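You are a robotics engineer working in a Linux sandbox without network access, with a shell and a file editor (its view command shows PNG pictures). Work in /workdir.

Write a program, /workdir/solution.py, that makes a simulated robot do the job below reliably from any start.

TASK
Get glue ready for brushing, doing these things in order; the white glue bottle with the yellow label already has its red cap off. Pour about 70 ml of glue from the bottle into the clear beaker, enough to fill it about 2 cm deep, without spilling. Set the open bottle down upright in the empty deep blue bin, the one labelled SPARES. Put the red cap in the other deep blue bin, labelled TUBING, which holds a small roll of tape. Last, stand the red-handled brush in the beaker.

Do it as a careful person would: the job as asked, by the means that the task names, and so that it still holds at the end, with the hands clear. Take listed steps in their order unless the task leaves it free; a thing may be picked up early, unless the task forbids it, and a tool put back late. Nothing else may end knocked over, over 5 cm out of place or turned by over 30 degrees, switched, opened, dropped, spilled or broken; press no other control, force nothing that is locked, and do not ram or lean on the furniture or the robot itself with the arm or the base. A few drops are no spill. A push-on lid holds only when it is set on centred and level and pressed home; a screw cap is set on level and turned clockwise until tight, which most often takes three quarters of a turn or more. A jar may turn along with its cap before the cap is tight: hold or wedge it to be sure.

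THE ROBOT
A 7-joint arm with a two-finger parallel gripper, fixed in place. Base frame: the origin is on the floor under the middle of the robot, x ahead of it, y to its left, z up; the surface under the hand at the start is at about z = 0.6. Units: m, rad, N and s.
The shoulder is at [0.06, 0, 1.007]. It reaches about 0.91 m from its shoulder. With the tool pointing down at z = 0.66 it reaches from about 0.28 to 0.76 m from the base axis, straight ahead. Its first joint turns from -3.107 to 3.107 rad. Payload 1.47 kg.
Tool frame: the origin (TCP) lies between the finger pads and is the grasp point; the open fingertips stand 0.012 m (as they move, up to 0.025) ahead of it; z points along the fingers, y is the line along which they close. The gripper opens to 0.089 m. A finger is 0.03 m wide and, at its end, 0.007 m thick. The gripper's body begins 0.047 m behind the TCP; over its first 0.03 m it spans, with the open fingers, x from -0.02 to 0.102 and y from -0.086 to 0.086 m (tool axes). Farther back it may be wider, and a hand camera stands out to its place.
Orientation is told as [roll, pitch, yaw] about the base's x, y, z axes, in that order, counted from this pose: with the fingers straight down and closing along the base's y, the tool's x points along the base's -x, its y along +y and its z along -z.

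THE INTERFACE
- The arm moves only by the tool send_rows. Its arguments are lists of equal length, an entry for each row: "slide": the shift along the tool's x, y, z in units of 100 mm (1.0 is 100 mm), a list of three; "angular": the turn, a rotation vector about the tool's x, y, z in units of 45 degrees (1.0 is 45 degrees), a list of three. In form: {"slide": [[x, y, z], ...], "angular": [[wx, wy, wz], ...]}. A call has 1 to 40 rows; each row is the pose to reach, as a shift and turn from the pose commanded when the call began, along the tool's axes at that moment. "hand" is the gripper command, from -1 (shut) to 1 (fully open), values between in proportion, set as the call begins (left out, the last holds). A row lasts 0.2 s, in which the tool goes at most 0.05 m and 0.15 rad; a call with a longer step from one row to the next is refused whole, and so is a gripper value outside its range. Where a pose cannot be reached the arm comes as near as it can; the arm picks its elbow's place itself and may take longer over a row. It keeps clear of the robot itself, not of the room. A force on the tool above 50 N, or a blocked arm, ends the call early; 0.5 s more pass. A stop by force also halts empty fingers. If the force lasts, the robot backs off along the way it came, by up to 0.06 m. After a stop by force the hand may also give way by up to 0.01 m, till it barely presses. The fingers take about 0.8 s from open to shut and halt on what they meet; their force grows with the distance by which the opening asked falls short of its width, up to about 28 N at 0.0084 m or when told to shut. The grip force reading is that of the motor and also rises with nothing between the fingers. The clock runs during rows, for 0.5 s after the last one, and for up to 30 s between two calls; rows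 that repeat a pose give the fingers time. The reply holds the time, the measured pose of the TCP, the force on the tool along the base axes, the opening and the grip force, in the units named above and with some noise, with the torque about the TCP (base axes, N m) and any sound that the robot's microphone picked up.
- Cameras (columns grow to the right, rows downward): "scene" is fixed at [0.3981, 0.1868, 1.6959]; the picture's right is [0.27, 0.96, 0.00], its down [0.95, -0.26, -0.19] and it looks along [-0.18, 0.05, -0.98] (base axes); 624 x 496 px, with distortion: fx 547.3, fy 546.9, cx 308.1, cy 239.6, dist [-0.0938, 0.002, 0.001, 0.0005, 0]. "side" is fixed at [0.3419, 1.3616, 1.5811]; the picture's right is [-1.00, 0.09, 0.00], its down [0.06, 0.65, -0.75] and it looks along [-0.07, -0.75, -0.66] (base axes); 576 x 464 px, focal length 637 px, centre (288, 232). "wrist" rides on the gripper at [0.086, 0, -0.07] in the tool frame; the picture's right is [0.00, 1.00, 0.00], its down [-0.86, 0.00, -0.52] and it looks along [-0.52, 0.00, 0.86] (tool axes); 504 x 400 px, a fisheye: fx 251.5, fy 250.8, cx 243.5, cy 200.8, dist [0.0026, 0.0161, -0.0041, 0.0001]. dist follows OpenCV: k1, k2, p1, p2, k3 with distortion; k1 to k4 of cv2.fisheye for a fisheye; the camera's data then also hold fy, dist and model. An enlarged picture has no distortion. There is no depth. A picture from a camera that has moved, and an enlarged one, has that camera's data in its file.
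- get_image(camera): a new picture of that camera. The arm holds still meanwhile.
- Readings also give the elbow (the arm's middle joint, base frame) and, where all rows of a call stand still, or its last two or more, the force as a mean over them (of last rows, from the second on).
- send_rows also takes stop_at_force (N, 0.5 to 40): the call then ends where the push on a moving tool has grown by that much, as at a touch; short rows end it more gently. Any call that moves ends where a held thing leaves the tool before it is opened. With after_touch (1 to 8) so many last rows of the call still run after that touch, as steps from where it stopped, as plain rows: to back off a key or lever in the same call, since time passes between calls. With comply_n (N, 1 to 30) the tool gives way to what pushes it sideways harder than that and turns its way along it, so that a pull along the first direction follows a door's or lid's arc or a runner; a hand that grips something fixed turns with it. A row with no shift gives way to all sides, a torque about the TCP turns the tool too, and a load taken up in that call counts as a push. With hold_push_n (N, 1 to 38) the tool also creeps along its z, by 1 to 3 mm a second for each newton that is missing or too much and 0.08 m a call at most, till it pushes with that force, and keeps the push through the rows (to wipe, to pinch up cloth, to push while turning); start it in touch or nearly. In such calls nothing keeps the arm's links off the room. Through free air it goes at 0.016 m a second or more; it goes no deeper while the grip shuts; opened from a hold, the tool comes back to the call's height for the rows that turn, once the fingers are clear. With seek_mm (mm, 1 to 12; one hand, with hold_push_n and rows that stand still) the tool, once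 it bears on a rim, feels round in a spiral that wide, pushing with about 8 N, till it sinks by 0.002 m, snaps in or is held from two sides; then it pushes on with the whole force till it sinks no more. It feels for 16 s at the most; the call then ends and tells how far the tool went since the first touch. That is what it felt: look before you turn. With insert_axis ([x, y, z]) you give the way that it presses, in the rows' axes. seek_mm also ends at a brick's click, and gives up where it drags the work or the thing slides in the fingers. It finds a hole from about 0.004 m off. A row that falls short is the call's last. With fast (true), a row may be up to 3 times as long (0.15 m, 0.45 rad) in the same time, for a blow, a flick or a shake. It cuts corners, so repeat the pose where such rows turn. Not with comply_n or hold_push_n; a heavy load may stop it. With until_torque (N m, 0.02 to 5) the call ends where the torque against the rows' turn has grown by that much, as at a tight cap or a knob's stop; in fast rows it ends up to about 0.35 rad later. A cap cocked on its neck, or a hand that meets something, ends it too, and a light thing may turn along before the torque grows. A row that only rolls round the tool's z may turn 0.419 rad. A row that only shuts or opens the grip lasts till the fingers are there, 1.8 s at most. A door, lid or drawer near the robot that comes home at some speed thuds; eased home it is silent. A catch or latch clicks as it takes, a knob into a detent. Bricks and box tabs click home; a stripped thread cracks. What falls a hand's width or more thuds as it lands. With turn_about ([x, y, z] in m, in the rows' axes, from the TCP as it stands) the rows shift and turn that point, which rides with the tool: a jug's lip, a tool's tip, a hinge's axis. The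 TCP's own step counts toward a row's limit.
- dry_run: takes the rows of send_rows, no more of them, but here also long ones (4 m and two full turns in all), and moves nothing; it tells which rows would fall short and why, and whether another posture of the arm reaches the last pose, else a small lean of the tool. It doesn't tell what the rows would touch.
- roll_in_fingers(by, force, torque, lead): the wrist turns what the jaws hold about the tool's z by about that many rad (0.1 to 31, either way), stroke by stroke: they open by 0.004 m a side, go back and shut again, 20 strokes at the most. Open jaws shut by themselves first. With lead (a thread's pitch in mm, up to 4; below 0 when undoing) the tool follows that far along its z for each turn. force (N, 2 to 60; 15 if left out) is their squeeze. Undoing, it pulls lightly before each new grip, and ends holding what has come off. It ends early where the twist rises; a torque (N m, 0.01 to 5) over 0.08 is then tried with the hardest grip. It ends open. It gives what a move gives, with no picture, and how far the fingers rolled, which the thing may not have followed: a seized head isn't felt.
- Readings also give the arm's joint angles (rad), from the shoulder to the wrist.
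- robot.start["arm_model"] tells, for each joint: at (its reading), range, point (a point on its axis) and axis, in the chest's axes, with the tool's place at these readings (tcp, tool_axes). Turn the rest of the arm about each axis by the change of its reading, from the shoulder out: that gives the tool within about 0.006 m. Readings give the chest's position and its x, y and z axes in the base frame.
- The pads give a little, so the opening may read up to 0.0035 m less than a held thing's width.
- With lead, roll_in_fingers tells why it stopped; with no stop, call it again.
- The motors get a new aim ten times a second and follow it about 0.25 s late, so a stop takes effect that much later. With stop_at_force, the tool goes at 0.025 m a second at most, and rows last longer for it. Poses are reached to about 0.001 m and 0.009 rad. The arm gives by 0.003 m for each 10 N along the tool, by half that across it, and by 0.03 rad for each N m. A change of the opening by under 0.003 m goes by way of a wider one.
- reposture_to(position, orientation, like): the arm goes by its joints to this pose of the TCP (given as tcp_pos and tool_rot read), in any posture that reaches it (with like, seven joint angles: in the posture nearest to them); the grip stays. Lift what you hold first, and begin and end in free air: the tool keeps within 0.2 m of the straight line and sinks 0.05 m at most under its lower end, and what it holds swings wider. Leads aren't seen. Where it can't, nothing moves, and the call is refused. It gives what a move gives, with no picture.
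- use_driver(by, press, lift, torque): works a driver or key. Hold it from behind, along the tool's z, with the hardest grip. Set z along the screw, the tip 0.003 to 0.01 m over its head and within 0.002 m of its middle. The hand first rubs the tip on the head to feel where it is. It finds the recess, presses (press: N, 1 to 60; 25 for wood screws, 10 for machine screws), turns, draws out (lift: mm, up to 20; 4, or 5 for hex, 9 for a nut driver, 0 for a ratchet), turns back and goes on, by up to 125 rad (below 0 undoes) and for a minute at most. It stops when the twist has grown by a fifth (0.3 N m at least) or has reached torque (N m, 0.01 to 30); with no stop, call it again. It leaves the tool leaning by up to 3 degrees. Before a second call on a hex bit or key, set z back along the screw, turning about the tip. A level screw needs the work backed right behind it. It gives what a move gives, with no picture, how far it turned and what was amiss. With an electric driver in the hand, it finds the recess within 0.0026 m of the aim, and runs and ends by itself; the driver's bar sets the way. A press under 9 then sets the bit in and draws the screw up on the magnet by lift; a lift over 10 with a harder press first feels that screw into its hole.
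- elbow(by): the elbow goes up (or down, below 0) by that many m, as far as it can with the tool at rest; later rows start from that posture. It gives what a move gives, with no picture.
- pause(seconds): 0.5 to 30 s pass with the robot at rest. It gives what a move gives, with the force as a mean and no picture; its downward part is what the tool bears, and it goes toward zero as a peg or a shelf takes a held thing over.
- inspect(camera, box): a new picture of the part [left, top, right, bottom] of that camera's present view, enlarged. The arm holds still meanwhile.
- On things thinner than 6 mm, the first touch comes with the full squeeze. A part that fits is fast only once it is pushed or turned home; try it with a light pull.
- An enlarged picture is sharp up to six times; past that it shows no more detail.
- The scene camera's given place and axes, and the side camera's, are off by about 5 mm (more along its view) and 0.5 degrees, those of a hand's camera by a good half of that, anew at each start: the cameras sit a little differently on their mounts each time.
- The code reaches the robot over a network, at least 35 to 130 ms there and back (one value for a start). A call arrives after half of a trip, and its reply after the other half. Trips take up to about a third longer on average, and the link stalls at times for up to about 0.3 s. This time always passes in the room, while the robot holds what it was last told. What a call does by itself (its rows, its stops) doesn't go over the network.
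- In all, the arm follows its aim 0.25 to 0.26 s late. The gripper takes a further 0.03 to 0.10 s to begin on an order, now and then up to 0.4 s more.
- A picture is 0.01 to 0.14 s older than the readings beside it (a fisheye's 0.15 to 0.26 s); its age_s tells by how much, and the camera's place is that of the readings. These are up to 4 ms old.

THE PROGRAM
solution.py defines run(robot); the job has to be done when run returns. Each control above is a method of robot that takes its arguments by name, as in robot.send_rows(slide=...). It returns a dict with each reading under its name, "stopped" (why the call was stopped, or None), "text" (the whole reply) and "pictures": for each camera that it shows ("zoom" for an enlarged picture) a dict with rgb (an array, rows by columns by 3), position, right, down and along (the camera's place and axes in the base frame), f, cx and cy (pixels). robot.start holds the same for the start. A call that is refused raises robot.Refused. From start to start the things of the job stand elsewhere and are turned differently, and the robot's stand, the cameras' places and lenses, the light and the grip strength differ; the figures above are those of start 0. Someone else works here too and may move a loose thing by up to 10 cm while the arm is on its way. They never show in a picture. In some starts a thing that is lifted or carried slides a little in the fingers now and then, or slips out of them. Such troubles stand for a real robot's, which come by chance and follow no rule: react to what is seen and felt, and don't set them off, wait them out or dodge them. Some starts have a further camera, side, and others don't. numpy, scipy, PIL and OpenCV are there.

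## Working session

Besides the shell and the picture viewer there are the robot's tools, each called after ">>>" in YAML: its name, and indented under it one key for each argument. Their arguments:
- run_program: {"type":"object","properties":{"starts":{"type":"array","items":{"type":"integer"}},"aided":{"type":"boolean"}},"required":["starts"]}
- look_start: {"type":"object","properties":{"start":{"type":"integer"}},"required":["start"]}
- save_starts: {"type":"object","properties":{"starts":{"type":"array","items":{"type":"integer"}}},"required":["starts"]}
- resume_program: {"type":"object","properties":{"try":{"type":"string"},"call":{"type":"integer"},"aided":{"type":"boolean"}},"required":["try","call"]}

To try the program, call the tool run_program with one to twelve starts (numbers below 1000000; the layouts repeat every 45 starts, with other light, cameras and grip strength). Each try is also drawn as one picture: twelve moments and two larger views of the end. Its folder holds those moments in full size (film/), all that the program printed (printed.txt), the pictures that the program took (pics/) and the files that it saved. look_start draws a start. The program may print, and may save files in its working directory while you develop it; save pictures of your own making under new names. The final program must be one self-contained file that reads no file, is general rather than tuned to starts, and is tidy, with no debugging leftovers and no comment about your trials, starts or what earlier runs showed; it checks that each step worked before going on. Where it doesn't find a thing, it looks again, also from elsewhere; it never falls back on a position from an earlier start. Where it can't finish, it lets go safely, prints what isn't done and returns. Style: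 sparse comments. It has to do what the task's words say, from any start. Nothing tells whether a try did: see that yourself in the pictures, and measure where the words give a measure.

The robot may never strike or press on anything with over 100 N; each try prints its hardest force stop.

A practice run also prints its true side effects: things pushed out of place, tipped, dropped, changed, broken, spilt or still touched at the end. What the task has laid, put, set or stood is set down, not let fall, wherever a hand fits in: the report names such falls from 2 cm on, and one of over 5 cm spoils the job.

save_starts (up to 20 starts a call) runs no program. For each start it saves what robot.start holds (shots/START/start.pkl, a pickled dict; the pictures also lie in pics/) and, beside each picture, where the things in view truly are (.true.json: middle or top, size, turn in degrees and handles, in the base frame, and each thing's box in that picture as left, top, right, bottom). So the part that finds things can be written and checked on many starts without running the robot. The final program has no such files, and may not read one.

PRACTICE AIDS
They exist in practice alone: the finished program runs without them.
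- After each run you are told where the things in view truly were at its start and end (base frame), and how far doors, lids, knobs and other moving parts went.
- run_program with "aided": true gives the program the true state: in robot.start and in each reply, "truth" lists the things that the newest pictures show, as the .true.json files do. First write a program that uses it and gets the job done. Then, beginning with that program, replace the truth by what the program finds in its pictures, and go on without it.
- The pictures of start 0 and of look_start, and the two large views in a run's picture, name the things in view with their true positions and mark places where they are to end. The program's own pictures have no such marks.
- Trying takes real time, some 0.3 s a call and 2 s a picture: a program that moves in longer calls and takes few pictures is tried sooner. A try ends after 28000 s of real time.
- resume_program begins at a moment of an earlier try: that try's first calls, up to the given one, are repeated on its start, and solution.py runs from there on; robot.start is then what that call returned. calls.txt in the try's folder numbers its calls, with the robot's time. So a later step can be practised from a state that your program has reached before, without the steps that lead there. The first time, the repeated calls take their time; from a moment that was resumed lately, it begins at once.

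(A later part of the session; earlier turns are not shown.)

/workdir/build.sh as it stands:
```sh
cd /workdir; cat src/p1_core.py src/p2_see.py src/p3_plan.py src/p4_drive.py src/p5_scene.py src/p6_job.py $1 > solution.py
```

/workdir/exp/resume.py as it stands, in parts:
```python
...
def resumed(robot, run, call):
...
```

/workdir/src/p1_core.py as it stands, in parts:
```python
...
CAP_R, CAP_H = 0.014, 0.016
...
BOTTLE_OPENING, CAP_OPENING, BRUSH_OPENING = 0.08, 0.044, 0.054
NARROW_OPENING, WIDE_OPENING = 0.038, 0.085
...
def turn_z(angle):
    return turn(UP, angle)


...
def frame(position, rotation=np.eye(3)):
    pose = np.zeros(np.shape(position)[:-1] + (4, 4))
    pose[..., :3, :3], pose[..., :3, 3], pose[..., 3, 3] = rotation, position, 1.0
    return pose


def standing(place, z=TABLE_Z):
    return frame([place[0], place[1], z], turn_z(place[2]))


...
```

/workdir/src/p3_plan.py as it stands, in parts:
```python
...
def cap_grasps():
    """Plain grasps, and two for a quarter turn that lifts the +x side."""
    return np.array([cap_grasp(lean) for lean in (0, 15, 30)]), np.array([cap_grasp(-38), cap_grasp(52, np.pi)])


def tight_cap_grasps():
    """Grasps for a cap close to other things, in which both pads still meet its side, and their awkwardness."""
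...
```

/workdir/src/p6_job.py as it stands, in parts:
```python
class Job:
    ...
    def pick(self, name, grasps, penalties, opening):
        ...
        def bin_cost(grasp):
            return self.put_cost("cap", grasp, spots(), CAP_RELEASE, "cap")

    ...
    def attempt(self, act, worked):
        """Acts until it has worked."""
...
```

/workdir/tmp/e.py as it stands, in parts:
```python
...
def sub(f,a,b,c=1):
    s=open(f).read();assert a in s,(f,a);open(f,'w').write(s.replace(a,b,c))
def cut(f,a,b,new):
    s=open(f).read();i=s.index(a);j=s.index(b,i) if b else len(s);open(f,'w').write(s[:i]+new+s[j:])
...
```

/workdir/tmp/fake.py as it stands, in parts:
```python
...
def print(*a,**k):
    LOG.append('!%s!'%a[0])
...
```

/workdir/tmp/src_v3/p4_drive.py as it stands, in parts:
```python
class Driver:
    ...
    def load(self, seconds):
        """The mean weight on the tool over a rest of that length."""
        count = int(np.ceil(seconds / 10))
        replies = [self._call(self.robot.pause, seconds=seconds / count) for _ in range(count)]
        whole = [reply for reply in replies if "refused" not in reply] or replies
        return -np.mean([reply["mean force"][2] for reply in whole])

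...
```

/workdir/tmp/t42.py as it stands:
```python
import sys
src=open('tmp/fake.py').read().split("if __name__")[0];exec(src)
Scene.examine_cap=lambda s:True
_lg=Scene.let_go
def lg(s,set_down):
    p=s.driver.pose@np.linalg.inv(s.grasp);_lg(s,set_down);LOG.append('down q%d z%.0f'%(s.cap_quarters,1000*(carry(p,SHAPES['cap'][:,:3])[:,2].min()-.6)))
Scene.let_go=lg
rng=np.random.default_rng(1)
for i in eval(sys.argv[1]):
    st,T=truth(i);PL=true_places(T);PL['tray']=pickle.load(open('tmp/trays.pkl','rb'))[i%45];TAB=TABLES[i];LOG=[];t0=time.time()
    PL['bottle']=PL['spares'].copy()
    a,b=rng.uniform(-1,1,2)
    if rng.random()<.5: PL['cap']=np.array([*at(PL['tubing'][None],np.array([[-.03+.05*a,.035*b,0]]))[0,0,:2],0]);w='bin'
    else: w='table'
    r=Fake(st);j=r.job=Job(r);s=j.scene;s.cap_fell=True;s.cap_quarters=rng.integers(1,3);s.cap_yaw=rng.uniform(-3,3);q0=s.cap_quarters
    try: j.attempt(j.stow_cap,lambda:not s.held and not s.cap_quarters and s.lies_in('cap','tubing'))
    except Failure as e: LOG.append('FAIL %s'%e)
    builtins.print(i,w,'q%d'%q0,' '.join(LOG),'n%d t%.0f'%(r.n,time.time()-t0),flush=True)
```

```bash
cd /workdir && sed -n 1,295p src/p1_core.py
```

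```text
"""Pours glue into the beaker, puts bottle and cap in their bins and stands the brush in the glue."""
from collections import Counter, namedtuple
from contextlib import suppress
from functools import lru_cache, partial
from itertools import pairwise, product

import cv2
import numpy as np
from scipy.sparse.csgraph import dijkstra
from scipy.spatial.transform import Rotation

UP = np.array([0.0, 0.0, 1.0])
TABLE_Z = 0.6
TABLE_SIZE = (0.595, 0.62)
CLUTTER_Z = TABLE_Z + 0.135
HOVER_Z = CLUTTER_Z + 0.04

# Fixed furniture in the table's frame (origin at its near right corner): x0, x1, y0, y1, top.
BENCH = (0.485, 1.5, 0.297, 1.5, 0.752)
RACK = (-0.6, 0.43, 0.665, 0.78, 0.93)
WALL = (-2.0, 2.0, -1.0, -0.205, 3.0)
# The robot's own stand, in the base frame.
STAND = (-0.137, 0.165, -0.125, 0.225, 0.742)
POLE = (-0.1, 0.18)

BOTTLE_R, BOTTLE_H, NECK_R = 0.026, 0.132, 0.011
BOTTLE_PROFILE = [(0.0, BOTTLE_R), (0.1, BOTTLE_R), (0.117, NECK_R), (BOTTLE_H, NECK_R)]
BEAKER_R, BEAKER_H = 0.0355, 0.095
CAP_R, CAP_H = 0.014, 0.016
BIN_L, BIN_W, BIN_H, BIN_FRONT_H, BIN_WALL = 0.235, 0.15, 0.125, 0.06, 0.004
BIN_FLOOR_Z = TABLE_Z + 0.004
BINS = ("spares", "tubing")
TAPE_R, TAPE_H = 0.031, 0.023
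TRAY_L, TRAY_W, TRAY_H = 0.245, 0.11, 0.075

# The brush's x runs from its middle toward the bristles: x and half width.
BRUSH_OUTLINE = np.array([(-0.083, 0.002), (-0.078, 0.008), (-0.06, 0.0115), (-0.045, 0.0105),
                          (-0.03, 0.008), (-0.02, 0.0075), (-0.01, 0.012), (0.0, 0.0155),
                          (0.013, 0.018), (0.083, 0.0195)])
BRUSH_TIP, BRUSH_H = 0.083, 0.012

CAMERAS = ("scene", "wrist")
GRIP_RANGES = {"bottle": (0.045, 0.056), "cap": (0.011, 0.034), "brush": (0.011, 0.042)}
BOTTLE_OPENING, CAP_OPENING, BRUSH_OPENING = 0.08, 0.044, 0.054
NARROW_OPENING, WIDE_OPENING = 0.038, 0.085
BOTTLE_RELEASE, CAP_RELEASE, BRUSH_RELEASE = 0.066, 0.036, 0.05
# Spots of the table's frame to look at, and from which side.
VIEWPOINTS = [(0.25, 0.45, 0.6), (0.27, 0.42, 1.6), (0.33, 0.17, 0.0), (0.45, 0.17, 0.0), (0.2, 0.17, -1.2),
              (0.3, 0.2, 1.6), (0.17, 0.45, 0.0), (0.35, 0.45, 0.2)]
POUR_ML, NEWTON_PER_ML, ML_PER_DEGREE = 70.0, 0.0101, 7.0
FIRST_TILT, LAST_TILT = 93.5, 101.0
CARRY_TILTS = np.radians([9, 18, 58])
ATTEMPTS = 16

OPEN_GAP = 0.0886
FINGERS_DOWN = np.diag([-1.0, 1.0, -1.0])
# The hand camera in the tool frame: its right, down and along, and its place.
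CAMERA = np.array([[0, -0.856, -0.517, 0.086], [1, 0, 0, 0], [0, -0.517, 0.856, -0.07], [0, 0, 0, 1]])
# The outline that one wide-open finger shows to the hand camera, in the tool frame.
FINGER_OUTLINE = np.array([(0.0105, -0.0564, -0.0276), (0.0105, -0.0564, -0.0141), (0.0105, -0.0549, 0.0149),
                           (0.0125, -0.0463, 0.0126), (-0.0175, -0.0461, 0.0127), (-0.0175, -0.0461, -0.0258)])


class Failure(Exception):
    """A step that cannot be finished."""


class Setback(Failure):
    """Something went wrong that a fresh attempt may mend."""


class NoWay(Setback):
    """The arm cannot get there without coming too near something."""


def turn(axis, angle):
    return Rotation.from_rotvec(np.multiply.outer(angle, axis)).as_matrix()


def turn_z(angle):
    return turn(UP, angle)


def heading(angle):
    return np.stack([np.cos(angle), np.sin(angle), np.zeros_like(angle)], -1)


def wrap(angle):
    return (angle + np.pi) % (2 * np.pi) - np.pi


def rotation_vector(matrix):
    return Rotation.from_matrix(matrix).as_rotvec()


def frame(position, rotation=np.eye(3)):
    pose = np.zeros(np.shape(position)[:-1] + (4, 4))
    pose[..., :3, :3], pose[..., :3, 3], pose[..., 3, 3] = rotation, position, 1.0
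    return pose


def standing(place, z=TABLE_Z):
    return frame([place[0], place[1], z], turn_z(place[2]))


def all_round(place, z=TABLE_Z, first_yaw=0.0):
    yaws = first_yaw + np.radians(np.arange(0, 360, 10))
    return frame(np.tile([place[0], place[1], z], (len(yaws), 1)), turn_z(yaws))


def raised(pose, height):
    return frame(UP * height) @ pose


def carry(pose, points):
    return points @ np.swapaxes(pose[..., :3, :3], -1, -2) + pose[..., None, :3, 3]


def tool_axes(azimuth, lean, camera_ahead=False):
    """Fingers leaning from straight down toward the azimuth."""
    return turn_z(azimuth) @ turn([0, -1, 0], lean) @ FINGERS_DOWN @ turn_z(np.pi * camera_ahead)


def circle(radius, z, count):
    return radius * heading(np.arange(count) * 2 * np.pi / count) + UP * z


def grid(*axes):
    return np.stack(np.meshgrid(*axes, indexing="ij"), -1).reshape(-1, len(axes))


def disc(centre, radius, step):
    steps = step * np.arange(-(radius // step), radius // step + 1)
    offsets = grid(steps, steps, [0.0])
    return offsets[np.linalg.norm(offsets, axis=1) <= radius] + [centre[0], centre[1], 0]


def segment(a, b, step):
    return np.linspace(a, b, int(np.ceil(np.linalg.norm(np.subtract(b, a)) / step)) + 1)


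def spheres(points, radius):
    points = np.atleast_2d(points)
    return np.column_stack([points, np.broadcast_to(radius, len(points))])


def fingertip_z(gap):
    return 0.012 + 0.055 * (np.cos(np.arcsin((gap / 2 - 0.0088) / 0.055)) - 0.7644)


@lru_cache(maxsize=None)
def hand_parts(gap):
    """Convex parts of the hand in the tool frame, each as two facing quadrilaterals."""
    def slab(profile, half_x, side):
        return np.array([[(s * half_x, side * y, z) for y, z in profile] for s in (-1, 1)])

    def block(profile, half_y):
        return np.array([[(x, s * half_y, z) for x, z in profile] for s in (-1, 1)])

    def section(half_x, half_y, z):
        return [(half_x, half_y, z), (-half_x, half_y, z), (-half_x, -half_y, z), (half_x, -half_y, z)]

    inner, tip = gap / 2, fingertip_z(gap)
    swing = 0.7008 - np.arcsin((inner - 0.0088) / 0.055)
    pivot = np.array([0.035, -0.0907])
    knuckle = pivot + turn_z(swing)[:2, :2] @ [0.0505, 0.0215]
    joint = (inner + 0.031, tip - 0.057)
    parts = []
    for side in (-1, 1):
        pad = [(inner, tip), (inner + 0.008, tip), (inner + 0.017, tip - 0.04), (inner, tip - 0.04)]
        link = [(inner + 0.017, tip - 0.037), joint, knuckle, (0.02, -0.075)]
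        parts += [slab(pad, 0.015, side), slab(link, 0.009, side)]
    parts.append(np.array([section(0.02, 0.05, -0.047), section(0.037, 0.046, -0.15)]))
    parts.append(block([(-0.058, -0.08), (-0.03, -0.08), (-0.03, -0.122), (-0.058, -0.122)], 0.015))
    parts.append(block([(0.07, -0.086), (0.094, -0.062), (0.107, -0.084), (0.082, -0.101)], 0.014))
    return parts


@lru_cache(maxsize=None)
def hand_spheres(gap):
    edges = []
    for near, far in hand_parts(gap):
        for k in range(4):
            for a, b in (near[k], near[k - 1]), (far[k], far[k - 1]), (near[k], far[k]):
                edges.append(segment(a, b, 0.013))
    edges = np.unique(np.vstack(edges).round(4), axis=0)
    return np.vstack([spheres(edges, 0.0),
                      spheres(grid([0.0], [-0.03, -0.01, 0.01, 0.03], [-0.067, -0.09]), 0.02),
                      spheres(grid([0.0], [0.0], np.arange(-0.255, -0.12, 0.025)), 0.04),
                      spheres(segment((0.035, 0, -0.125), (0.08, 0, -0.09), 0.01), 0.006),
                      spheres((0.0, 0.045, -0.165), 0.012), spheres((0.0, -0.045, -0.165), 0.012)])


def bottle_spheres():
    heights = np.array([0.0, 0.02, 0.04, 0.06, 0.08, 0.1, 0.117, BOTTLE_H])
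    radii = np.interp(heights, *zip(*BOTTLE_PROFILE))
    return spheres(np.vstack([circle(r, z, 12) for r, z in zip(radii, heights)]), 0.0)


def brush_half_width(x):
    return np.interp(x, *BRUSH_OUTLINE.T)


def brush_spheres():
    points = grid(np.linspace(-BRUSH_TIP, BRUSH_TIP, 18), [-1.0, 1.0], [0.001, BRUSH_H - 0.001])
    points[:, 1] *= brush_half_width(points[:, 0])
    return spheres(points, 0.0)


SHAPES = {"bottle": bottle_spheres(), "brush": brush_spheres(),
          "cap": spheres(np.vstack([circle(CAP_R, z, 8) for z in (0.0, CAP_H)]), 0.0)}


class Arm:
    """Kinematics for whole batches of postures."""

    def __init__(self, start):
        model = start["arm_model"]
        chest = frame(start["chest position"], np.transpose(start["chest axes"]))
        self.reference = np.array(model["at"])
        self.low, self.high = np.transpose(model["range"])
        self.points = carry(chest, np.array(model["point"]))
        axes = np.array(model["axis"]) @ chest[:3, :3].T
        self.axes = axes / np.linalg.norm(axes, axis=1, keepdims=True)
        self.cross = np.array([np.cross(np.eye(3), axis) for axis in self.axes])
        self.tool = chest @ frame(model["tcp"], Rotation.from_matrix(np.transpose(model["tool_axes"])).as_matrix())
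        self.shoulder = self.points[0]

    def forward(self, q):
        """Tool poses, joint positions and joint axes."""
        change = np.atleast_2d(q) - self.reference
        count = len(change)
        sine, versine = np.sin(change)[..., None, None], 1 - np.cos(change)[..., None, None]
        link = np.tile(np.eye(4), (count, 1, 1))
        points, axes = np.zeros((2, count, 7, 3))
        for j, cross in enumerate(self.cross):
            rotation = link[:, :3, :3]
            points[:, j] = rotation @ self.points[j] + link[:, :3, 3]
            axes[:, j] = rotation @ self.axes[j]
            link[:, :3, :3] = rotation @ (np.eye(3) + sine[:, j] * cross + versine[:, j] * (cross @ cross))
            link[:, :3, 3] = points[:, j] - link[:, :3, :3] @ self.points[j]
        return link @ self.tool, points, axes

    def solve(self, poses, q, steps):
        """Least joint motion from q to the poses, as the controller goes; also the error left."""
        q = np.array(q, ndmin=2)
        for _ in range(steps):
            tool, points, axes = self.forward(q)
            twist = rotation_vector(poses[..., :3, :3] @ np.swapaxes(tool[:, :3, :3], 1, 2))
            error = np.hstack([poses[..., :3, 3] - tool[:, :3, 3], 0.3 * twist])
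            columns = np.concatenate([np.cross(axes, tool[:, None, :3, 3] - points), 0.3 * axes], 2)
            gram = np.swapaxes(columns, 1, 2) @ columns + 2e-5 * np.eye(6)
            step = (columns @ np.linalg.solve(gram, error[..., None]))[..., 0]
            q += step / np.maximum(1.0, np.abs(step).max(1, keepdims=True) / 0.4)
        return q, np.linalg.norm(error, axis=1)

    def postures(self, poses):
        """Elbow-up postures for each pose, with the index of the pose that each one reaches."""
        options = grid(np.arange(len(poses)), [-0.7, 0.0, 0.7], [-1.0, 1.0])
        index, swivel, flip = options[:, 0].astype(int), options[:, 1], options[:, 2]
        poses = poses[index]
        wrist = poses[:, :3, 3] - 0.247 * poses[:, :3, 2] - self.shoulder
        reach = np.clip(np.linalg.norm(wrist, axis=1) - 0.04, 0.25, 0.62)
        bend = 2 * np.arccos(reach / 0.65)
        q = np.zeros((len(poses), 7))
        q[:, 0] = np.arctan2(wrist[:, 1], wrist[:, 0]) - 0.7 * swivel
        q[:, 1] = np.arccos(wrist[:, 2] / np.linalg.norm(wrist, axis=1)) - 0.55 * bend - 0.18
        q[:, 2], q[:, 3] = swivel, bend + 0.4
        tool, _, axes = self.forward(q)
        forearm = np.stack([np.cross(axes[:, 5], axes[:, 4]), axes[:, 5], axes[:, 4]], -1)
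        needed = np.swapaxes(forearm, 1, 2) @ poses[:, :3, :3] @ np.swapaxes(tool[:, :3, :3], 1, 2) @ forearm
        q[:, 4] = np.arctan2(flip * needed[:, 1, 2], flip * needed[:, 0, 2])
        q[:, 5] = flip * np.arccos(np.clip(needed[:, 2, 2], -1, 1))
        q[:, 6] = np.arctan2(flip * needed[:, 2, 1], -flip * needed[:, 2, 0])
        q, error = self.solve(poses, q, 14)
        q = wrap(q)
        good = (error < 5e-4) & (self.slack(q) > 0)
        return q[good], index[good]

    def slack(self, q):
        """Angle left to joint ends, to a stretched elbow and to the arm folding onto itself."""
        low = np.maximum(self.low + 0.08, [-3.0, -0.9, -1.7, 0.6, -3.0, -1.5, -3.0])
        high = np.minimum(self.high - 0.08, [3.0, 1.9, 1.7, 2.85, 3.0, 2.2, 3.0])
        return np.minimum(q - low, high - q).min(-1)

    def links(self, q):
        """Spheres round the upper arm (the first three), the forearm and the wrist."""
        _, points, axes = self.forward(q)
        shoulder, elbow, wrist = points[:, 1], points[:, 3], points[:, 5]
        centres = [(shoulder + elbow) / 2, elbow - 0.04 * axes[:, 3], elbow + 0.04 * axes[:, 3]]
        centres += [wrist - back * axes[:, 4] for back in (0.28, 0.21, 0.14, 0.07)]
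        centres += [wrist + side * axes[:, 5] for side in (-0.04, 0.0, 0.04)]
        radii = [0.085, 0.075, 0.075, 0.065, 0.07, 0.075, 0.07, 0.052, 0.055, 0.052]
        return np.stack(centres, 1), np.array(radii)
```

```bash
cd /workdir && sed -n 150,182p src/p3_plan.py; sed -n 222,280p src/p3_plan.py; cat tmp/ed.py; cat exp/drop2.py; cat exp/spy.py; head -c 2500 runs/033_start21/printed.txt; wc -l runs/033_start21/calls.txt
```

```text
    def _vias(self, ends, count=70):
        random = np.random.default_rng(0)
        poses = ends[random.integers(len(ends), size=count)]
        poses[:, :3, :3] = turn_z(random.normal(0, 1.2, count)) @ poses[:, :3, :3]
        spots = random.uniform((0.15, 0.1, 0.25), (0.42, 0.4, 0.42), (count, 3))
        poses[:, :3, 3] = carry(standing(self.table), spots)
        return self.arm.postures(poses)[0]


def bottle_grasp(lean):
    """The tool in the bottle's frame, with the camera on the side of its x and the palm clear of the mouth."""
    return frame((-0.008, 0, np.interp(lean, [0.3, 0.55], [0.092, 0.085])), tool_axes(0.0, lean, camera_ahead=True))


def low_grasp(x, axes, gap):
    """The tool with its fingertips just off the table, centred on a point of a flat thing."""
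    tips = grid([-0.015, 0.015], [-gap / 2 - 0.006, gap / 2 + 0.006], [fingertip_z(gap)]) @ axes.T
    contact = (tips[tips[:, 2] < tips[:, 2].min() + 0.012].mean(0) + tips.mean(0)) / 2
    clearance = max(0.0015 - (gap + 0.012) * abs(axes[2, 1]) / 2, -0.0005)
    return frame((x - contact[0], -contact[1], clearance - tips[:, 2].min()), axes)


def cap_grasp(lean, side=0.0, x=0.0, roll=0.0):
    return low_grasp(x, tool_axes(side, np.radians(lean), True) @ turn([1, 0, 0], roll), 2 * CAP_R)


def cap_grasps():
    """Plain grasps, and two for a quarter turn that lifts the +x side."""
    return np.array([cap_grasp(lean) for lean in (0, 15, 30)]), np.array([cap_grasp(-38), cap_grasp(52, np.pi)])


def tight_cap_grasps():

def bin_spots(place, reach_x, reach_y):
    spots = grid(np.linspace(-reach_x, reach_x, 7), np.linspace(-reach_y, reach_y, 7))
    return standing(place, BIN_FLOOR_Z) @ np.concatenate([all_round(spot, 0.0) for spot in spots])


# Where the bottle points, its roll about its axis, how much higher than needed it is held, and its tilt on arrival.
POUR_STANCES = grid(np.radians(np.arange(0, 360, 15)), np.radians([0, -35, 35, -70, 70]), [0.0, 0.02, 0.045, 0.075],
                    np.radians([0, 40]))


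def pouring(beaker, stances, tilt):
    """The bottle with its lip over the beaker's middle and its side clear of the rim; more upright, it stands back."""
    azimuth, roll, extra_height, least_tilt = np.atleast_2d(stances).T
    tilt = np.maximum(tilt, least_tilt)
    axes, back, steep = turn_z(azimuth) @ turn([0, 1, 0], tilt), ramp(tilt, 0.69, 0.0), np.maximum(tilt, 0.69)
    height = TABLE_Z + BEAKER_H + (0.034 + 0.033 * np.cos(steep)) / np.sin(steep) + 0.11 * back + extra_height
    lip = [beaker[0], beaker[1], 0] + np.outer(height, UP) - (0.003 + 0.07 * back[:, None]) * heading(azimuth)
    return frame(lip - axes @ [NECK_R - 0.002, 0, BOTTLE_H], axes @ turn_z(roll))


def pour_paths(beaker, grasp, body):
    tilts = np.radians([0, 20, 40, 52, 64, 76, 88, LAST_TILT])
    paths = np.stack([pouring(beaker, POUR_STANCES, tilt) for tilt in tilts], 1) @ grasp
    return np.concatenate([hovering(paths[:, :1], body), paths], 1)


def pour_penalties(grasp):
    """Best is a low pour without roll, begun upright, in which the hand camera keeps the rim in view."""
    cameras = pouring((0, 0), POUR_STANCES, np.radians(72)) @ grasp @ CAMERA
    x, y, z = np.moveaxis(carry(np.linalg.inv(cameras), circle(BEAKER_R, TABLE_Z + BEAKER_H, 12)), -1, 0)
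    scale = np.arctan2(np.hypot(x, y), z) / np.hypot(x, y)
    unseen = ((np.abs(x * scale) > 0.93) | (np.abs(y * scale) > 0.76)).mean(1)
    return 0.15 * np.abs(POUR_STANCES[:, 1]) + 6 * POUR_STANCES[:, 2] + 1.5 * POUR_STANCES[:, 3] + 0.7 * unseen


def dipped(beaker):
    return np.concatenate([leaning(beaker, side * np.radians(14), -side * 0.009) for side in (-1, 1)])


def handy_spots(table):
    spots = grid(np.arange(0.12, 0.41, 0.055), np.arange(0.05, 0.34, 0.045), np.radians(np.arange(0, 360, 30)))
    tips = at(spots, np.array([[-BRUSH_TIP, 0, 0], [BRUSH_TIP, 0, 0]]))
    return standing(table) @ np.array([standing(spot, 0.0) for spot in spots[tips[..., 1].min(1) > 0.025]])


def viewpoints(table, x, y, azimuth):
    """Poses from which the hand camera looks at a spot of the table from about the azimuth given."""
    spot = carry(standing(table), np.array([[x, y, 0.0]]))[0]
    poses = []
    for swing, lean in product([0.0, -0.4, 0.4, -0.8, 0.8], [0.0, -0.15]):
        axes = tool_axes(table[2] + azimuth + swing, lean)
        poses.append(frame(spot - axes @ carry(CAMERA, np.array([[0, -0.06, 0.42]]))[0], axes))
    return np.array(poses)[:, None]


def body_with(name, grasp, opening):
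    shape = SHAPES[name]
    return np.vstack([hand_spheres(opening), spheres(carry(np.linalg.inv(grasp), shape[:, :3]), shape[:, 3])])
C='/workdir/src/p1_core.py';S='/workdir/src/p2_see.py';P='/workdir/src/p3_plan.py';D='/workdir/src/p4_drive.py';W='/workdir/src/p5_scene.py';J='/workdir/src/p6_job.py'
def sub(f,a,b,c=1):
    s=open(f).read();assert a in s,(f,a);open(f,'w').write(s.replace(a,b,c))
def cut(f,a,b,new):
    s=open(f).read();i=s.index(a);j=s.index(b,i) if b else len(s);open(f,'w').write(s[:i]+new+s[j:])


ROUNDS = 'bbb'
def _pick(s, name, grasps, penalties, opening, _p=Job.pick):
    loc = carry(np.linalg.inv(standing(s.places['tubing'])), s.places[name][None] * [1, 1, 0])[0, :2]; n = len(LOG); q = s.scene.cap_quarters
    try: _p(s, name, grasps, penalties, opening)
    except NoWay:
        if opening == NARROW_OPENING and not getattr(s, 'said', 0): s.said = 1; print('  noway', (loc * 1000).round(), 'q', q)
        raise
    if opening == NARROW_OPENING:
        R = s.driver.pose
        print('  tight', (loc * 1000).round(), 'q', q, 'lean %.0f roll %.2f gap %.3f F %.1f' % (np.degrees(np.arcsin(R[2, 0])), R[2, 1], s.driver.gap,
              max(np.linalg.norm(l['reply']['force']) for l in LOG[n:] if l['kind'] == 'call' and 'force' in l['reply'])))
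Job.pick = _pick


def run(robot):
    job = Job(Spy(robot)); s = job.scene; rng = np.random.default_rng(int(robot.start['tcp_pos'][0] * 1e4) % 1000)
    try:
        job.survey()
        for n, where in enumerate(ROUNDS):
            class Got(Exception): pass
            def put(target, *a, _p=Job.put):
                if target == 'tubing': raise Got
                _p(job, target, *a)
            job.put = put
            try: job.attempt(job.stow_cap, lambda: False)
            except Got: pass
            del job.put
            if where == 't':
                spots = handy_spots(s.table); spots = spots[rng.permutation(len(spots))[:200]]
                far = np.min([np.linalg.norm(spots[:, :2, 3] - p[:2], axis=1) for m, p in s.places.items()], 0)
                mid = np.linalg.norm(spots[:, :2, 3] - carry(standing(s.table), np.array([[.3, .22, 0]]))[0, :2], axis=1)
                pen = 10 * mid - 10 * np.minimum(far, .12) + 2
                goals = raised(spots @ frame([0, 0, 0], turn([0, 1, 0], rng.choice([-1, 1]) * rng.uniform(.2, .7))) @ s.grasp, rng.uniform(.03, .08))
            else:
                spots = standing(s.places['tubing'], BIN_FLOOR_Z) @ all_round((rng.uniform(-.07, .005), rng.uniform(-.035, .035)), 0.0); pen = 0.0
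                goals = raised(spots @ frame([0, 0, 0], turn([0, 1, 0], rng.choice([-1, 1]) * rng.uniform(0, .25))) @ s.grasp, 0.125)
            i = job.travel(descents(goals, job.body(CAP_RELEASE)), job.body(CAP_RELEASE), None, pen)
            goal = goals[i]
            job.driver.move(goal, stop_at_force=5); job.driver.grip(0.04); s.let_go(False); job.driver.load(1); job.rise()
            print('DROPPED', n, where)
        job.attempt(job.stow_cap, partial(job.is_in, 'cap', 'tubing'))
    except Failure as f:
        print('FAILED', f)
    finally:
        pickle.dump(LOG, open('log.pkl', 'wb'))


import pickle, time
LOG = []
NAMES = dict(bottle='glue bottle', beaker='lab beaker', cap='glue bottle cap', brush='glue brush')
_look, _locate = Scene.look, Scene.locate_table


def look(s, camera, names=SIGNS):
    _look(s, camera, names)
    k = next(l for l in LOG[::-1] if l['kind'] == 'look'); n = sum(l['kind'] == 'look' for l in LOG) - 1
    k.update(held=s.held, grasp=s.grasp, places=dict(s.places), shifts=dict(s.shifts), missing=set(s.missing), slide=s.slide, names=list(names),
             pose=s.driver.pose, q=s.driver.q, gap=s.driver.gap, errors=dict(s.errors), sightings=dict(s.sightings), stands=s.brush_stands)


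def locate(s):
    _locate(s)
    LOG.append(dict(kind='start', start={k: v for k, v in s.driver.robot.start.items() if k != 'pictures'}, table=s.table))
    for k in LOG:
        if k['kind'] == 'look':
            k.update(held=None, grasp=None, places={}, shifts={}, missing=set(), slide=None, names=[], pose=s.driver.pose, q=s.driver.q, gap=s.driver.gap)


Scene.look, Scene.locate_table = look, locate


class Spy:
    def __init__(s, robot): s.r = robot; s.start = robot.start; s.Refused = robot.Refused
    def __getattr__(s, name):
        def call(**k):
            try: o = getattr(s.r, name)(**k)
            except s.Refused as e:
                print('REFUSED', name, str(e)[:80]); raise
            if (o.get('stopped') and 'as was asked' not in o['stopped']) or 'out of reach' in o['text'] or 'sound' in o:
                print('  ', name, o.get('time'), (o.get('stopped') or '')[15:45], o.get('force'), o.get('sound'))
            LOG.append(dict(kind='call', real=time.time(), name=name, args=k, reply={a: b for a, b in o.items() if a not in ('pictures', 'truth')}))
            if name == 'get_image':
                p = dict(o['pictures'][k['camera']]); p['rgb'] = cv2.imencode('.png', p['rgb'])[1]
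                LOG.append(dict(kind='look', camera=k['camera'], picture=p, truth=o.get('truth')))
            return o
        return call


def run(robot):
    try: Job(Spy(robot)).do()
    finally: pickle.dump(LOG, open('log.pkl', 'wb'))
   send_rows 45.4 3: the held thing left the too [-0.7, -0.2, 0.6] None
DROPPED 0 b
  tight [-42.  27.] q 0 lean 0 roll -0.12 gap 0.029 F 1.1
DROPPED 1 b
  tight [  2. -44.] q 2 lean 20 roll 0.00 gap 0.029 F 1.5
REFUSED reposture_to it found no way there; nothing moved
  tight [-131. -312.] q 1 lean 0 roll -0.00 gap 0.016 F 1.2
  tight [-220. -296.] q 1 lean 0 roll -0.00 gap 0.016 F 1.2
  tight [-226. -298.] q 1 lean -0 roll -0.00 gap 0.016 F 3.0
  tight [-225. -298.] q 1 lean -0 roll -0.00 gap 0.016 F 1.4
  tight [-223. -297.] q 1 lean -0 roll -0.00 gap 0.016 F 1.4
  tight [-227. -297.] q 1 lean 10 roll 0.00 gap 0.016 F 1.3
  tight [-223. -298.] q 1 lean 0 roll 0.00 gap 0.016 F 2.2
  tight [-226. -296.] q 1 lean 0 roll 0.00 gap 0.016 F 1.0
  tight [-223. -296.] q 1 lean 0 roll 0.00 gap 0.016 F 1.8
  tight [-226. -298.] q 1 lean 0 roll -0.00 gap 0.016 F 1.4
  tight [-225. -298.] q 1 lean -0 roll 0.00 gap 0.016 F 2.0
  tight [-226. -296.] q 1 lean -0 roll 0.00 gap 0.016 F 2.7
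  tight [-226. -298.] q 1 lean 0 roll -0.00 gap 0.016 F 1.5
  tight [-224. -299.] q 1 lean 0 roll -0.00 gap 0.016 F 1.6
FAILED the attempts had no effect
508 runs/033_start21/calls.txt
```

```bash
cd /workdir && cat tmp/ed.py > tmp/e.py; cat >> tmp/e.py <<'EOF'
sub(W,'''        pose = standing((*middle[:2], yaw), floor)
        if name == "cap":
''','''        by_its_ends = name == "cap" and self.driver.gap < CAP_H + 0.003
        if by_its_ends:
            self.cap_quarters, yaw = 1, yaw + np.pi / 2
        pose = standing((*middle[:2], yaw), floor)
        if name == "cap":
''')
cut(J,'''            plain, turning = cap_grasps()
''','''        if not scene.cap_quarters and np.isfinite(bin_cost''','''            plain, turning = cap_grasps()
            try:
                if scene.cap_quarters:
                    self.pick_cap(turning, np.zeros(len(turning)), CAP_OPENING, YAWS == 0)
                else:
                    self.pick_cap(plain, [bin_cost(grasp) + 0.08 * k for k, grasp in enumerate(plain)], CAP_OPENING)
            except NoWay:
                self.pick_cap(*tight_cap_grasps(), NARROW_OPENING, np.abs(np.sin(2 * YAWS)) < 0.4)
''')
sub(J,'''    def stow_cap(self):
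''','''    def pick_cap(self, grasps, costs, opening, yaws_on_side=True):
        """A cap on its side is only gripped at those of the yaws from its axis that are marked."""
        allowed = np.reshape(yaws_on_side, (-1, 1)) | (self.scene.cap_quarters != 1)
        self.pick("cap", grasps, np.where(allowed, costs, np.inf), opening)

    def stow_cap(self):
''')
sub(C,'''    yaws = first_yaw + np.radians(np.arange(0, 360, 10))
    return frame(np.tile([place[0], place[1], z], (len(yaws), 1)), turn_z(yaws))
''','''    return frame(np.tile([place[0], place[1], z], (len(YAWS), 1)), turn_z(first_yaw + YAWS))
''')
sub(C,'''TABLE_Z = 0.6
''','''YAWS = np.radians(np.arange(0, 360, 10))
TABLE_Z = 0.6
''')
EOF
python3 tmp/e.py && bash build.sh "exp/spy.py exp/drop2.py" && grep -n "all_round" src/*.py; grep -n "finger_gap" runs/033_start21/calls.txt | head -3; sed -n 1,5p runs/033_start21/calls.txt; cat tmp/h.py; ls runs | tail -20
```

```text
src/p1_core.py:107:def all_round(place, z=TABLE_Z, first_yaw=0.0):
src/p2_see.py:497:    return all_round(beaker) @ frame([foot, 0, 0.005] - axes @ [BRUSH_TIP, 0, BRUSH_H / 2], axes)
src/p3_plan.py:225:    return standing(place, BIN_FLOOR_Z) @ np.concatenate([all_round(spot, 0.0) for spot in spots])
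src/p6_job.py:124:            poses = standing(place, floor)[None] if name == "brush" else all_round(place, floor, first_yaw)
1 0.2 s get_image
2 0.4 s get_image
3 1.4 s get_image
4 1.9 s get_image
5 3.4 s reposture_to
import sys,time,pickle,glob,types,os,warnings
exec(''.join(open('/workdir/src/'+f).read() for f in ['p1_core.py','p2_see.py','p3_plan.py','p4_drive.py','p5_scene.py']))
np.set_printoptions(precision=1,suppress=True,linewidth=200)
NAMES=dict(bottle='glue bottle',beaker='lab beaker',cap='glue bottle cap',brush='glue brush')
def runs(pat): return [os.path.basename(os.path.dirname(p)) for p in sorted(glob.glob('/workdir/runs/%s*/log.pkl'%pat))]
RUNS=runs('00[78]')
def load(run):
    L=pickle.load(open(f'/workdir/runs/{run}/log.pkl','rb'));S=[l for l in L if l['kind']=='start'][0];K=[l for l in L if l['kind']=='look']
    arm=Arm(S['start'])
    for k in K:
        k['picture']['rgb']=cv2.imdecode(k['picture']['rgb'],1)
        k['driver']=types.SimpleNamespace(pose=k['pose'],q=k['q'],gap=k['gap'],arm=arm,picture=lambda c,k=k:k['picture'])
        k['true']={n:t for n,m in NAMES.items() for t in k.get('truth') or [] if t['name']==m}
    casts={k['camera']:colour_cast(k['picture']) for k in K[:2]}
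    k=[k for k in K if k['camera']=='wrist'][0];casts['seat']=find_seat(View(k['picture'],casts['wrist']),k['pose'])
    return S,K,casts,0
def view_of(k,casts,shift=0,hide=True):
    s=Scene.__new__(Scene);s.driver,s.casts,s.held,s.grasp=k['driver'],casts,k['held'],k['grasp']
    s.seat=casts['seat']
    return s._view(k['camera'],k['picture'],hide)
031_start139
031_start140
031_start141
031_start142
031_start143
031_start144
031_start145
031_start146
031_start147
032_start12
032_start21
032_start30
032_start43
032_start5
032_start9
033_start12
033_start21
033_start30
033_start43
033_start9
```

```bash
cd /workdir && cat > tmp/t60.py <<'EOF'
import pickle
L=pickle.load(open('runs/033_start21/log.pkl','rb'))
C=[l for l in L if l['kind']=='call']
print(len(C))
last=None
for i,l in enumerate(C[:260]):
    g=l['reply'].get('finger_gap')
    if g is not None and (last is None or abs(g-last)>0.003):
        print(i+1,l['name'],l['reply'].get('time'),g,l['reply'].get('tcp_pos')); last=g
EOF
python3 tmp/t60.py; grep -n -i refus runs/033_start21/calls.txt; ls exp; cat exp/resume*.py 2>/dev/null | head -40
```

```text
508
5 reposture_to 3.4 0.0888 [0.4313, 0.0346, 0.8412]
14 send_rows 13.2 0.0439 [0.2339, 0.4457, 0.9207]
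27 send_rows 36.2 0.0287 [0.3266, 0.0964, 0.6297]
33 send_rows 45.4 0.0 [0.1373, 0.303, 0.7585]
34 send_rows 47.7 0.0399 [0.1358, 0.3034, 0.7583]
48 send_rows 60.7 0.0441 [0.2125, 0.4613, 0.9201]
49 send_rows 62.1 0.0381 [0.2125, 0.4613, 0.9201]
63 send_rows 84.8 0.0295 [0.1346, 0.3083, 0.631]
69 send_rows 93.5 0.0404 [0.1649, 0.3594, 0.7547]
79 send_rows 102.2 0.0445 [0.1003, 0.4829, 0.9211]
80 send_rows 103.7 0.0385 [0.0996, 0.4824, 0.9203]
93 send_rows 124.4 0.0287 [0.1352, 0.378, 0.6331]
108 send_rows 150.7 0.0354 [0.4355, 0.4608, 0.629]
112 send_rows 155.0 0.0443 [0.4368, 0.4628, 0.8018]
124 send_rows 172.4 0.0289 [0.4377, 0.4623, 0.6293]
138 send_rows 198.2 0.0354 [0.4402, 0.457, 0.6298]
142 send_rows 202.4 0.0444 [0.4401, 0.4579, 0.8037]
143 send_rows 203.8 0.0377 [0.4401, 0.4579, 0.8037]
157 send_rows 224.5 0.0158 [0.436, 0.4835, 0.6256]
167 send_rows 244.6 0.0362 [0.4893, 0.4061, 0.6261]
171 send_rows 249.0 0.0445 [0.4899, 0.4079, 0.7985]
172 send_rows 250.2 0.0385 [0.4899, 0.4079, 0.7985]
184 send_rows 269.0 0.0161 [0.488, 0.4121, 0.6256]
193 send_rows 287.4 0.0361 [0.4894, 0.4081, 0.6253]
197 send_rows 291.6 0.0444 [0.4906, 0.4064, 0.7983]
198 send_rows 293.1 0.0387 [0.4906, 0.4064, 0.7983]
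210 send_rows 312.0 0.0162 [0.4922, 0.4095, 0.6251]
219 send_rows 330.4 0.0361 [0.4891, 0.4092, 0.6253]
223 send_rows 334.5 0.0442 [0.4885, 0.408, 0.7986]
224 send_rows 335.9 0.0383 [0.4884, 0.408, 0.7985]
236 send_rows 354.4 0.0161 [0.4931, 0.4095, 0.6266]
245 send_rows 372.7 0.0363 [0.4881, 0.4077, 0.6266]
249 send_rows 376.8 0.0446 [0.4862, 0.4104, 0.8001]
250 send_rows 378.2 0.0387 [0.4862, 0.4104, 0.8001]
aided.py
base.py
brush_test.py
drop.py
drop2.py
far.py
gap.py
kin.py
refuse.py
resume.py
slip8.py
slip8b.py
spy.py
zoom.py


import pickle, types
def resumed(robot, run, call):
    L = pickle.load(open(f'/workdir/runs/{run}/log.pkl', 'rb')); n = 0; K = []
    S = [l for l in L if l['kind'] == 'start'][0]
    for l in L:
        n += l['kind'] == 'call'
        if n > call: break
        if l['kind'] == 'look': K.append(l)
    pics = {k['camera']: dict(k['picture'], rgb=cv2.imdecode(k['picture']['rgb'], 1)) for k in K[:2]}
    class R:
        start = {**S['start'], **{k: v for k, v in robot.start.items() if k in ('tcp_pos', 'tool_rot', 'joint angles', 'finger_gap')}, 'pictures': pics}
        def __getattr__(s, name): return getattr(robot, name)
    job = Job(R()); s = job.scene; k = K[-1]
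    s.table = S['table']; s.places.update(k['places']); s.errors.update(k['errors']); s.sightings.update(k['sightings'])
    return job
```

```bash
cd /workdir && cat > exp/side.py <<'EOF'


def _pick(s, name, grasps, penalties, opening, _p=Job.pick):
    q = s.scene.cap_quarters; p = s.places[name].round(3)
    try: _p(s, name, grasps, penalties, opening)
    except NoWay:
        print('  noway', opening, p, q); raise
    print('  picked', opening, p, q, 'gap', s.driver.gap)
Job.pick = _pick


def run(robot):
    job = resumed(robot, '033_start21', 141); s = job.scene
    s.cap_fell, s.cap_seen = True, False
    try: job.attempt(job.stow_cap, partial(job.is_in, 'cap', 'tubing'))
    except Failure as f: print('FAILED', f)
    print('fell', s.cap_fell)
EOF
bash build.sh "exp/resume.py exp/side.py"
```

```text
(no output)
```

>>> resume_program:
  try: "033_start21"
  call: 141

```text
start 21: the program ran to its end; ended at 442 s after 155 calls; force stops 0; side effects: none; picture: runs/034_start21/film.png
truly, at the start (base frame, m): glue bottle middle [0.412, 0.197, 0.666], turned 66.0 degrees; lab beaker middle [0.478, 0.303, 0.647], turned -178.0 degrees; shelf bin top [0.245, 0.484, 0.604], turned 38.0 degrees; glue bottle cap middle [0.322, 0.102, 0.608], turned -135.0 degrees; shelf bin top [0.122, 0.354, 0.604], turned -135.0 degrees; glue brush middle [0.607, 0.429, 0.606], turned 58.0 degrees
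truly, at the end (base frame, m): glue bottle middle [0.412, 0.197, 0.666], turned 66.0 degrees; lab beaker middle [0.478, 0.303, 0.647], turned -178.0 degrees; shelf bin top [0.245, 0.484, 0.604], turned 38.0 degrees; glue bottle cap middle [0.124, 0.32, 0.612], turned 9.0 degrees; shelf bin top [0.122, 0.354, 0.604], turned -135.0 degrees; glue brush middle [0.607, 0.429, 0.606], turned 58.0 degrees; tubing bin middle [0.122, 0.354, 0.662], turned -135.0 degrees; spares bin middle [0.245, 0.484, 0.662], turned 38.0 degrees; insulating tape middle [0.08, 0.397, 0.613], turned -135.0 degrees; maroon dust sheet middle [-0.18, 0.529, 0.67]; blue parts bin middle [0.401, 0.64, 0.637], turned -124.0 degrees
  noway 0.044 [0.425 0.477 0.   ] 1
  picked 0.038 [0.425 0.477 0.   ] 1 gap 0.029
  noway 0.044 [0.453 0.439 0.   ] 1
  picked 0.038 [0.453 0.439 0.   ] 1 gap 0.0288
  picked 0.044 [0.489 0.411 0.   ] 1 gap 0.0297
  noway 0.044 [0.26  0.249 0.   ] 0
  picked 0.038 [0.26  0.249 0.   ] 0 gap 0.0284
  picked 0.044 [0.29  0.215 0.   ] 0 gap 0.0286
fell False
```

```bash
cd /workdir && bash build.sh && awk 'length>120' solution.py; grep -nE "pickle|open\(|LOG|truth" solution.py; python3 - <<'EOF'
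import ast,re,collections
s=open('/workdir/solution.py').read(); t=ast.parse(s)
names=[n.name for n in ast.walk(t) if isinstance(n,(ast.FunctionDef,ast.ClassDef))]
for n in t.body:
    if isinstance(n,ast.Assign):
        names+=[x.id for tt in n.targets for x in ast.walk(tt) if isinstance(x,ast.Name)]
    if isinstance(n,(ast.Import,ast.ImportFrom)): names+=[a.asname or a.name for a in n.names]
print([n for n in names if len(re.findall(r'\b'+n+r'\b',s))<2])
EOF
(OMP_NUM_THREADS=1 timeout 400 python3 tmp/fake.py '[4]' | tail -5) & (OMP_NUM_THREADS=1 timeout 400 python3 tmp/t42.py '[16]' | tail -8); wait
```

```text
['run']
16 bin q2 None(157,77,0.45) [0] cap(11,53,0.26) cap L180 tabl(69,103,0.32) down q2 z0 [2] cap(32,64,0.33) cap L-128 [2] tabl(19,136,0.73) down q1 z1 cap(21,80,0.22) cap L52 [2] tabl(20,77,0.37) down q0 z1 cap(38,124,0.43) cap L-0 tubi(8,58,0.29) down q0 z1 n78 t5
4 None(127,77,0.82) bott(32,95,0.47) bottle L25 T17 [  0 -35   0   0] beak(8,61,0.21) !Poured 80 ml by weight.! T3 spar(17,91,0.96) [2] cap(22,57,0.16) cap L0 tubi(8,66,0.63) brus(48,123,0.42) brush L24 [2] beak(123,64,0.44) !All four steps are done.! n100 t14
```

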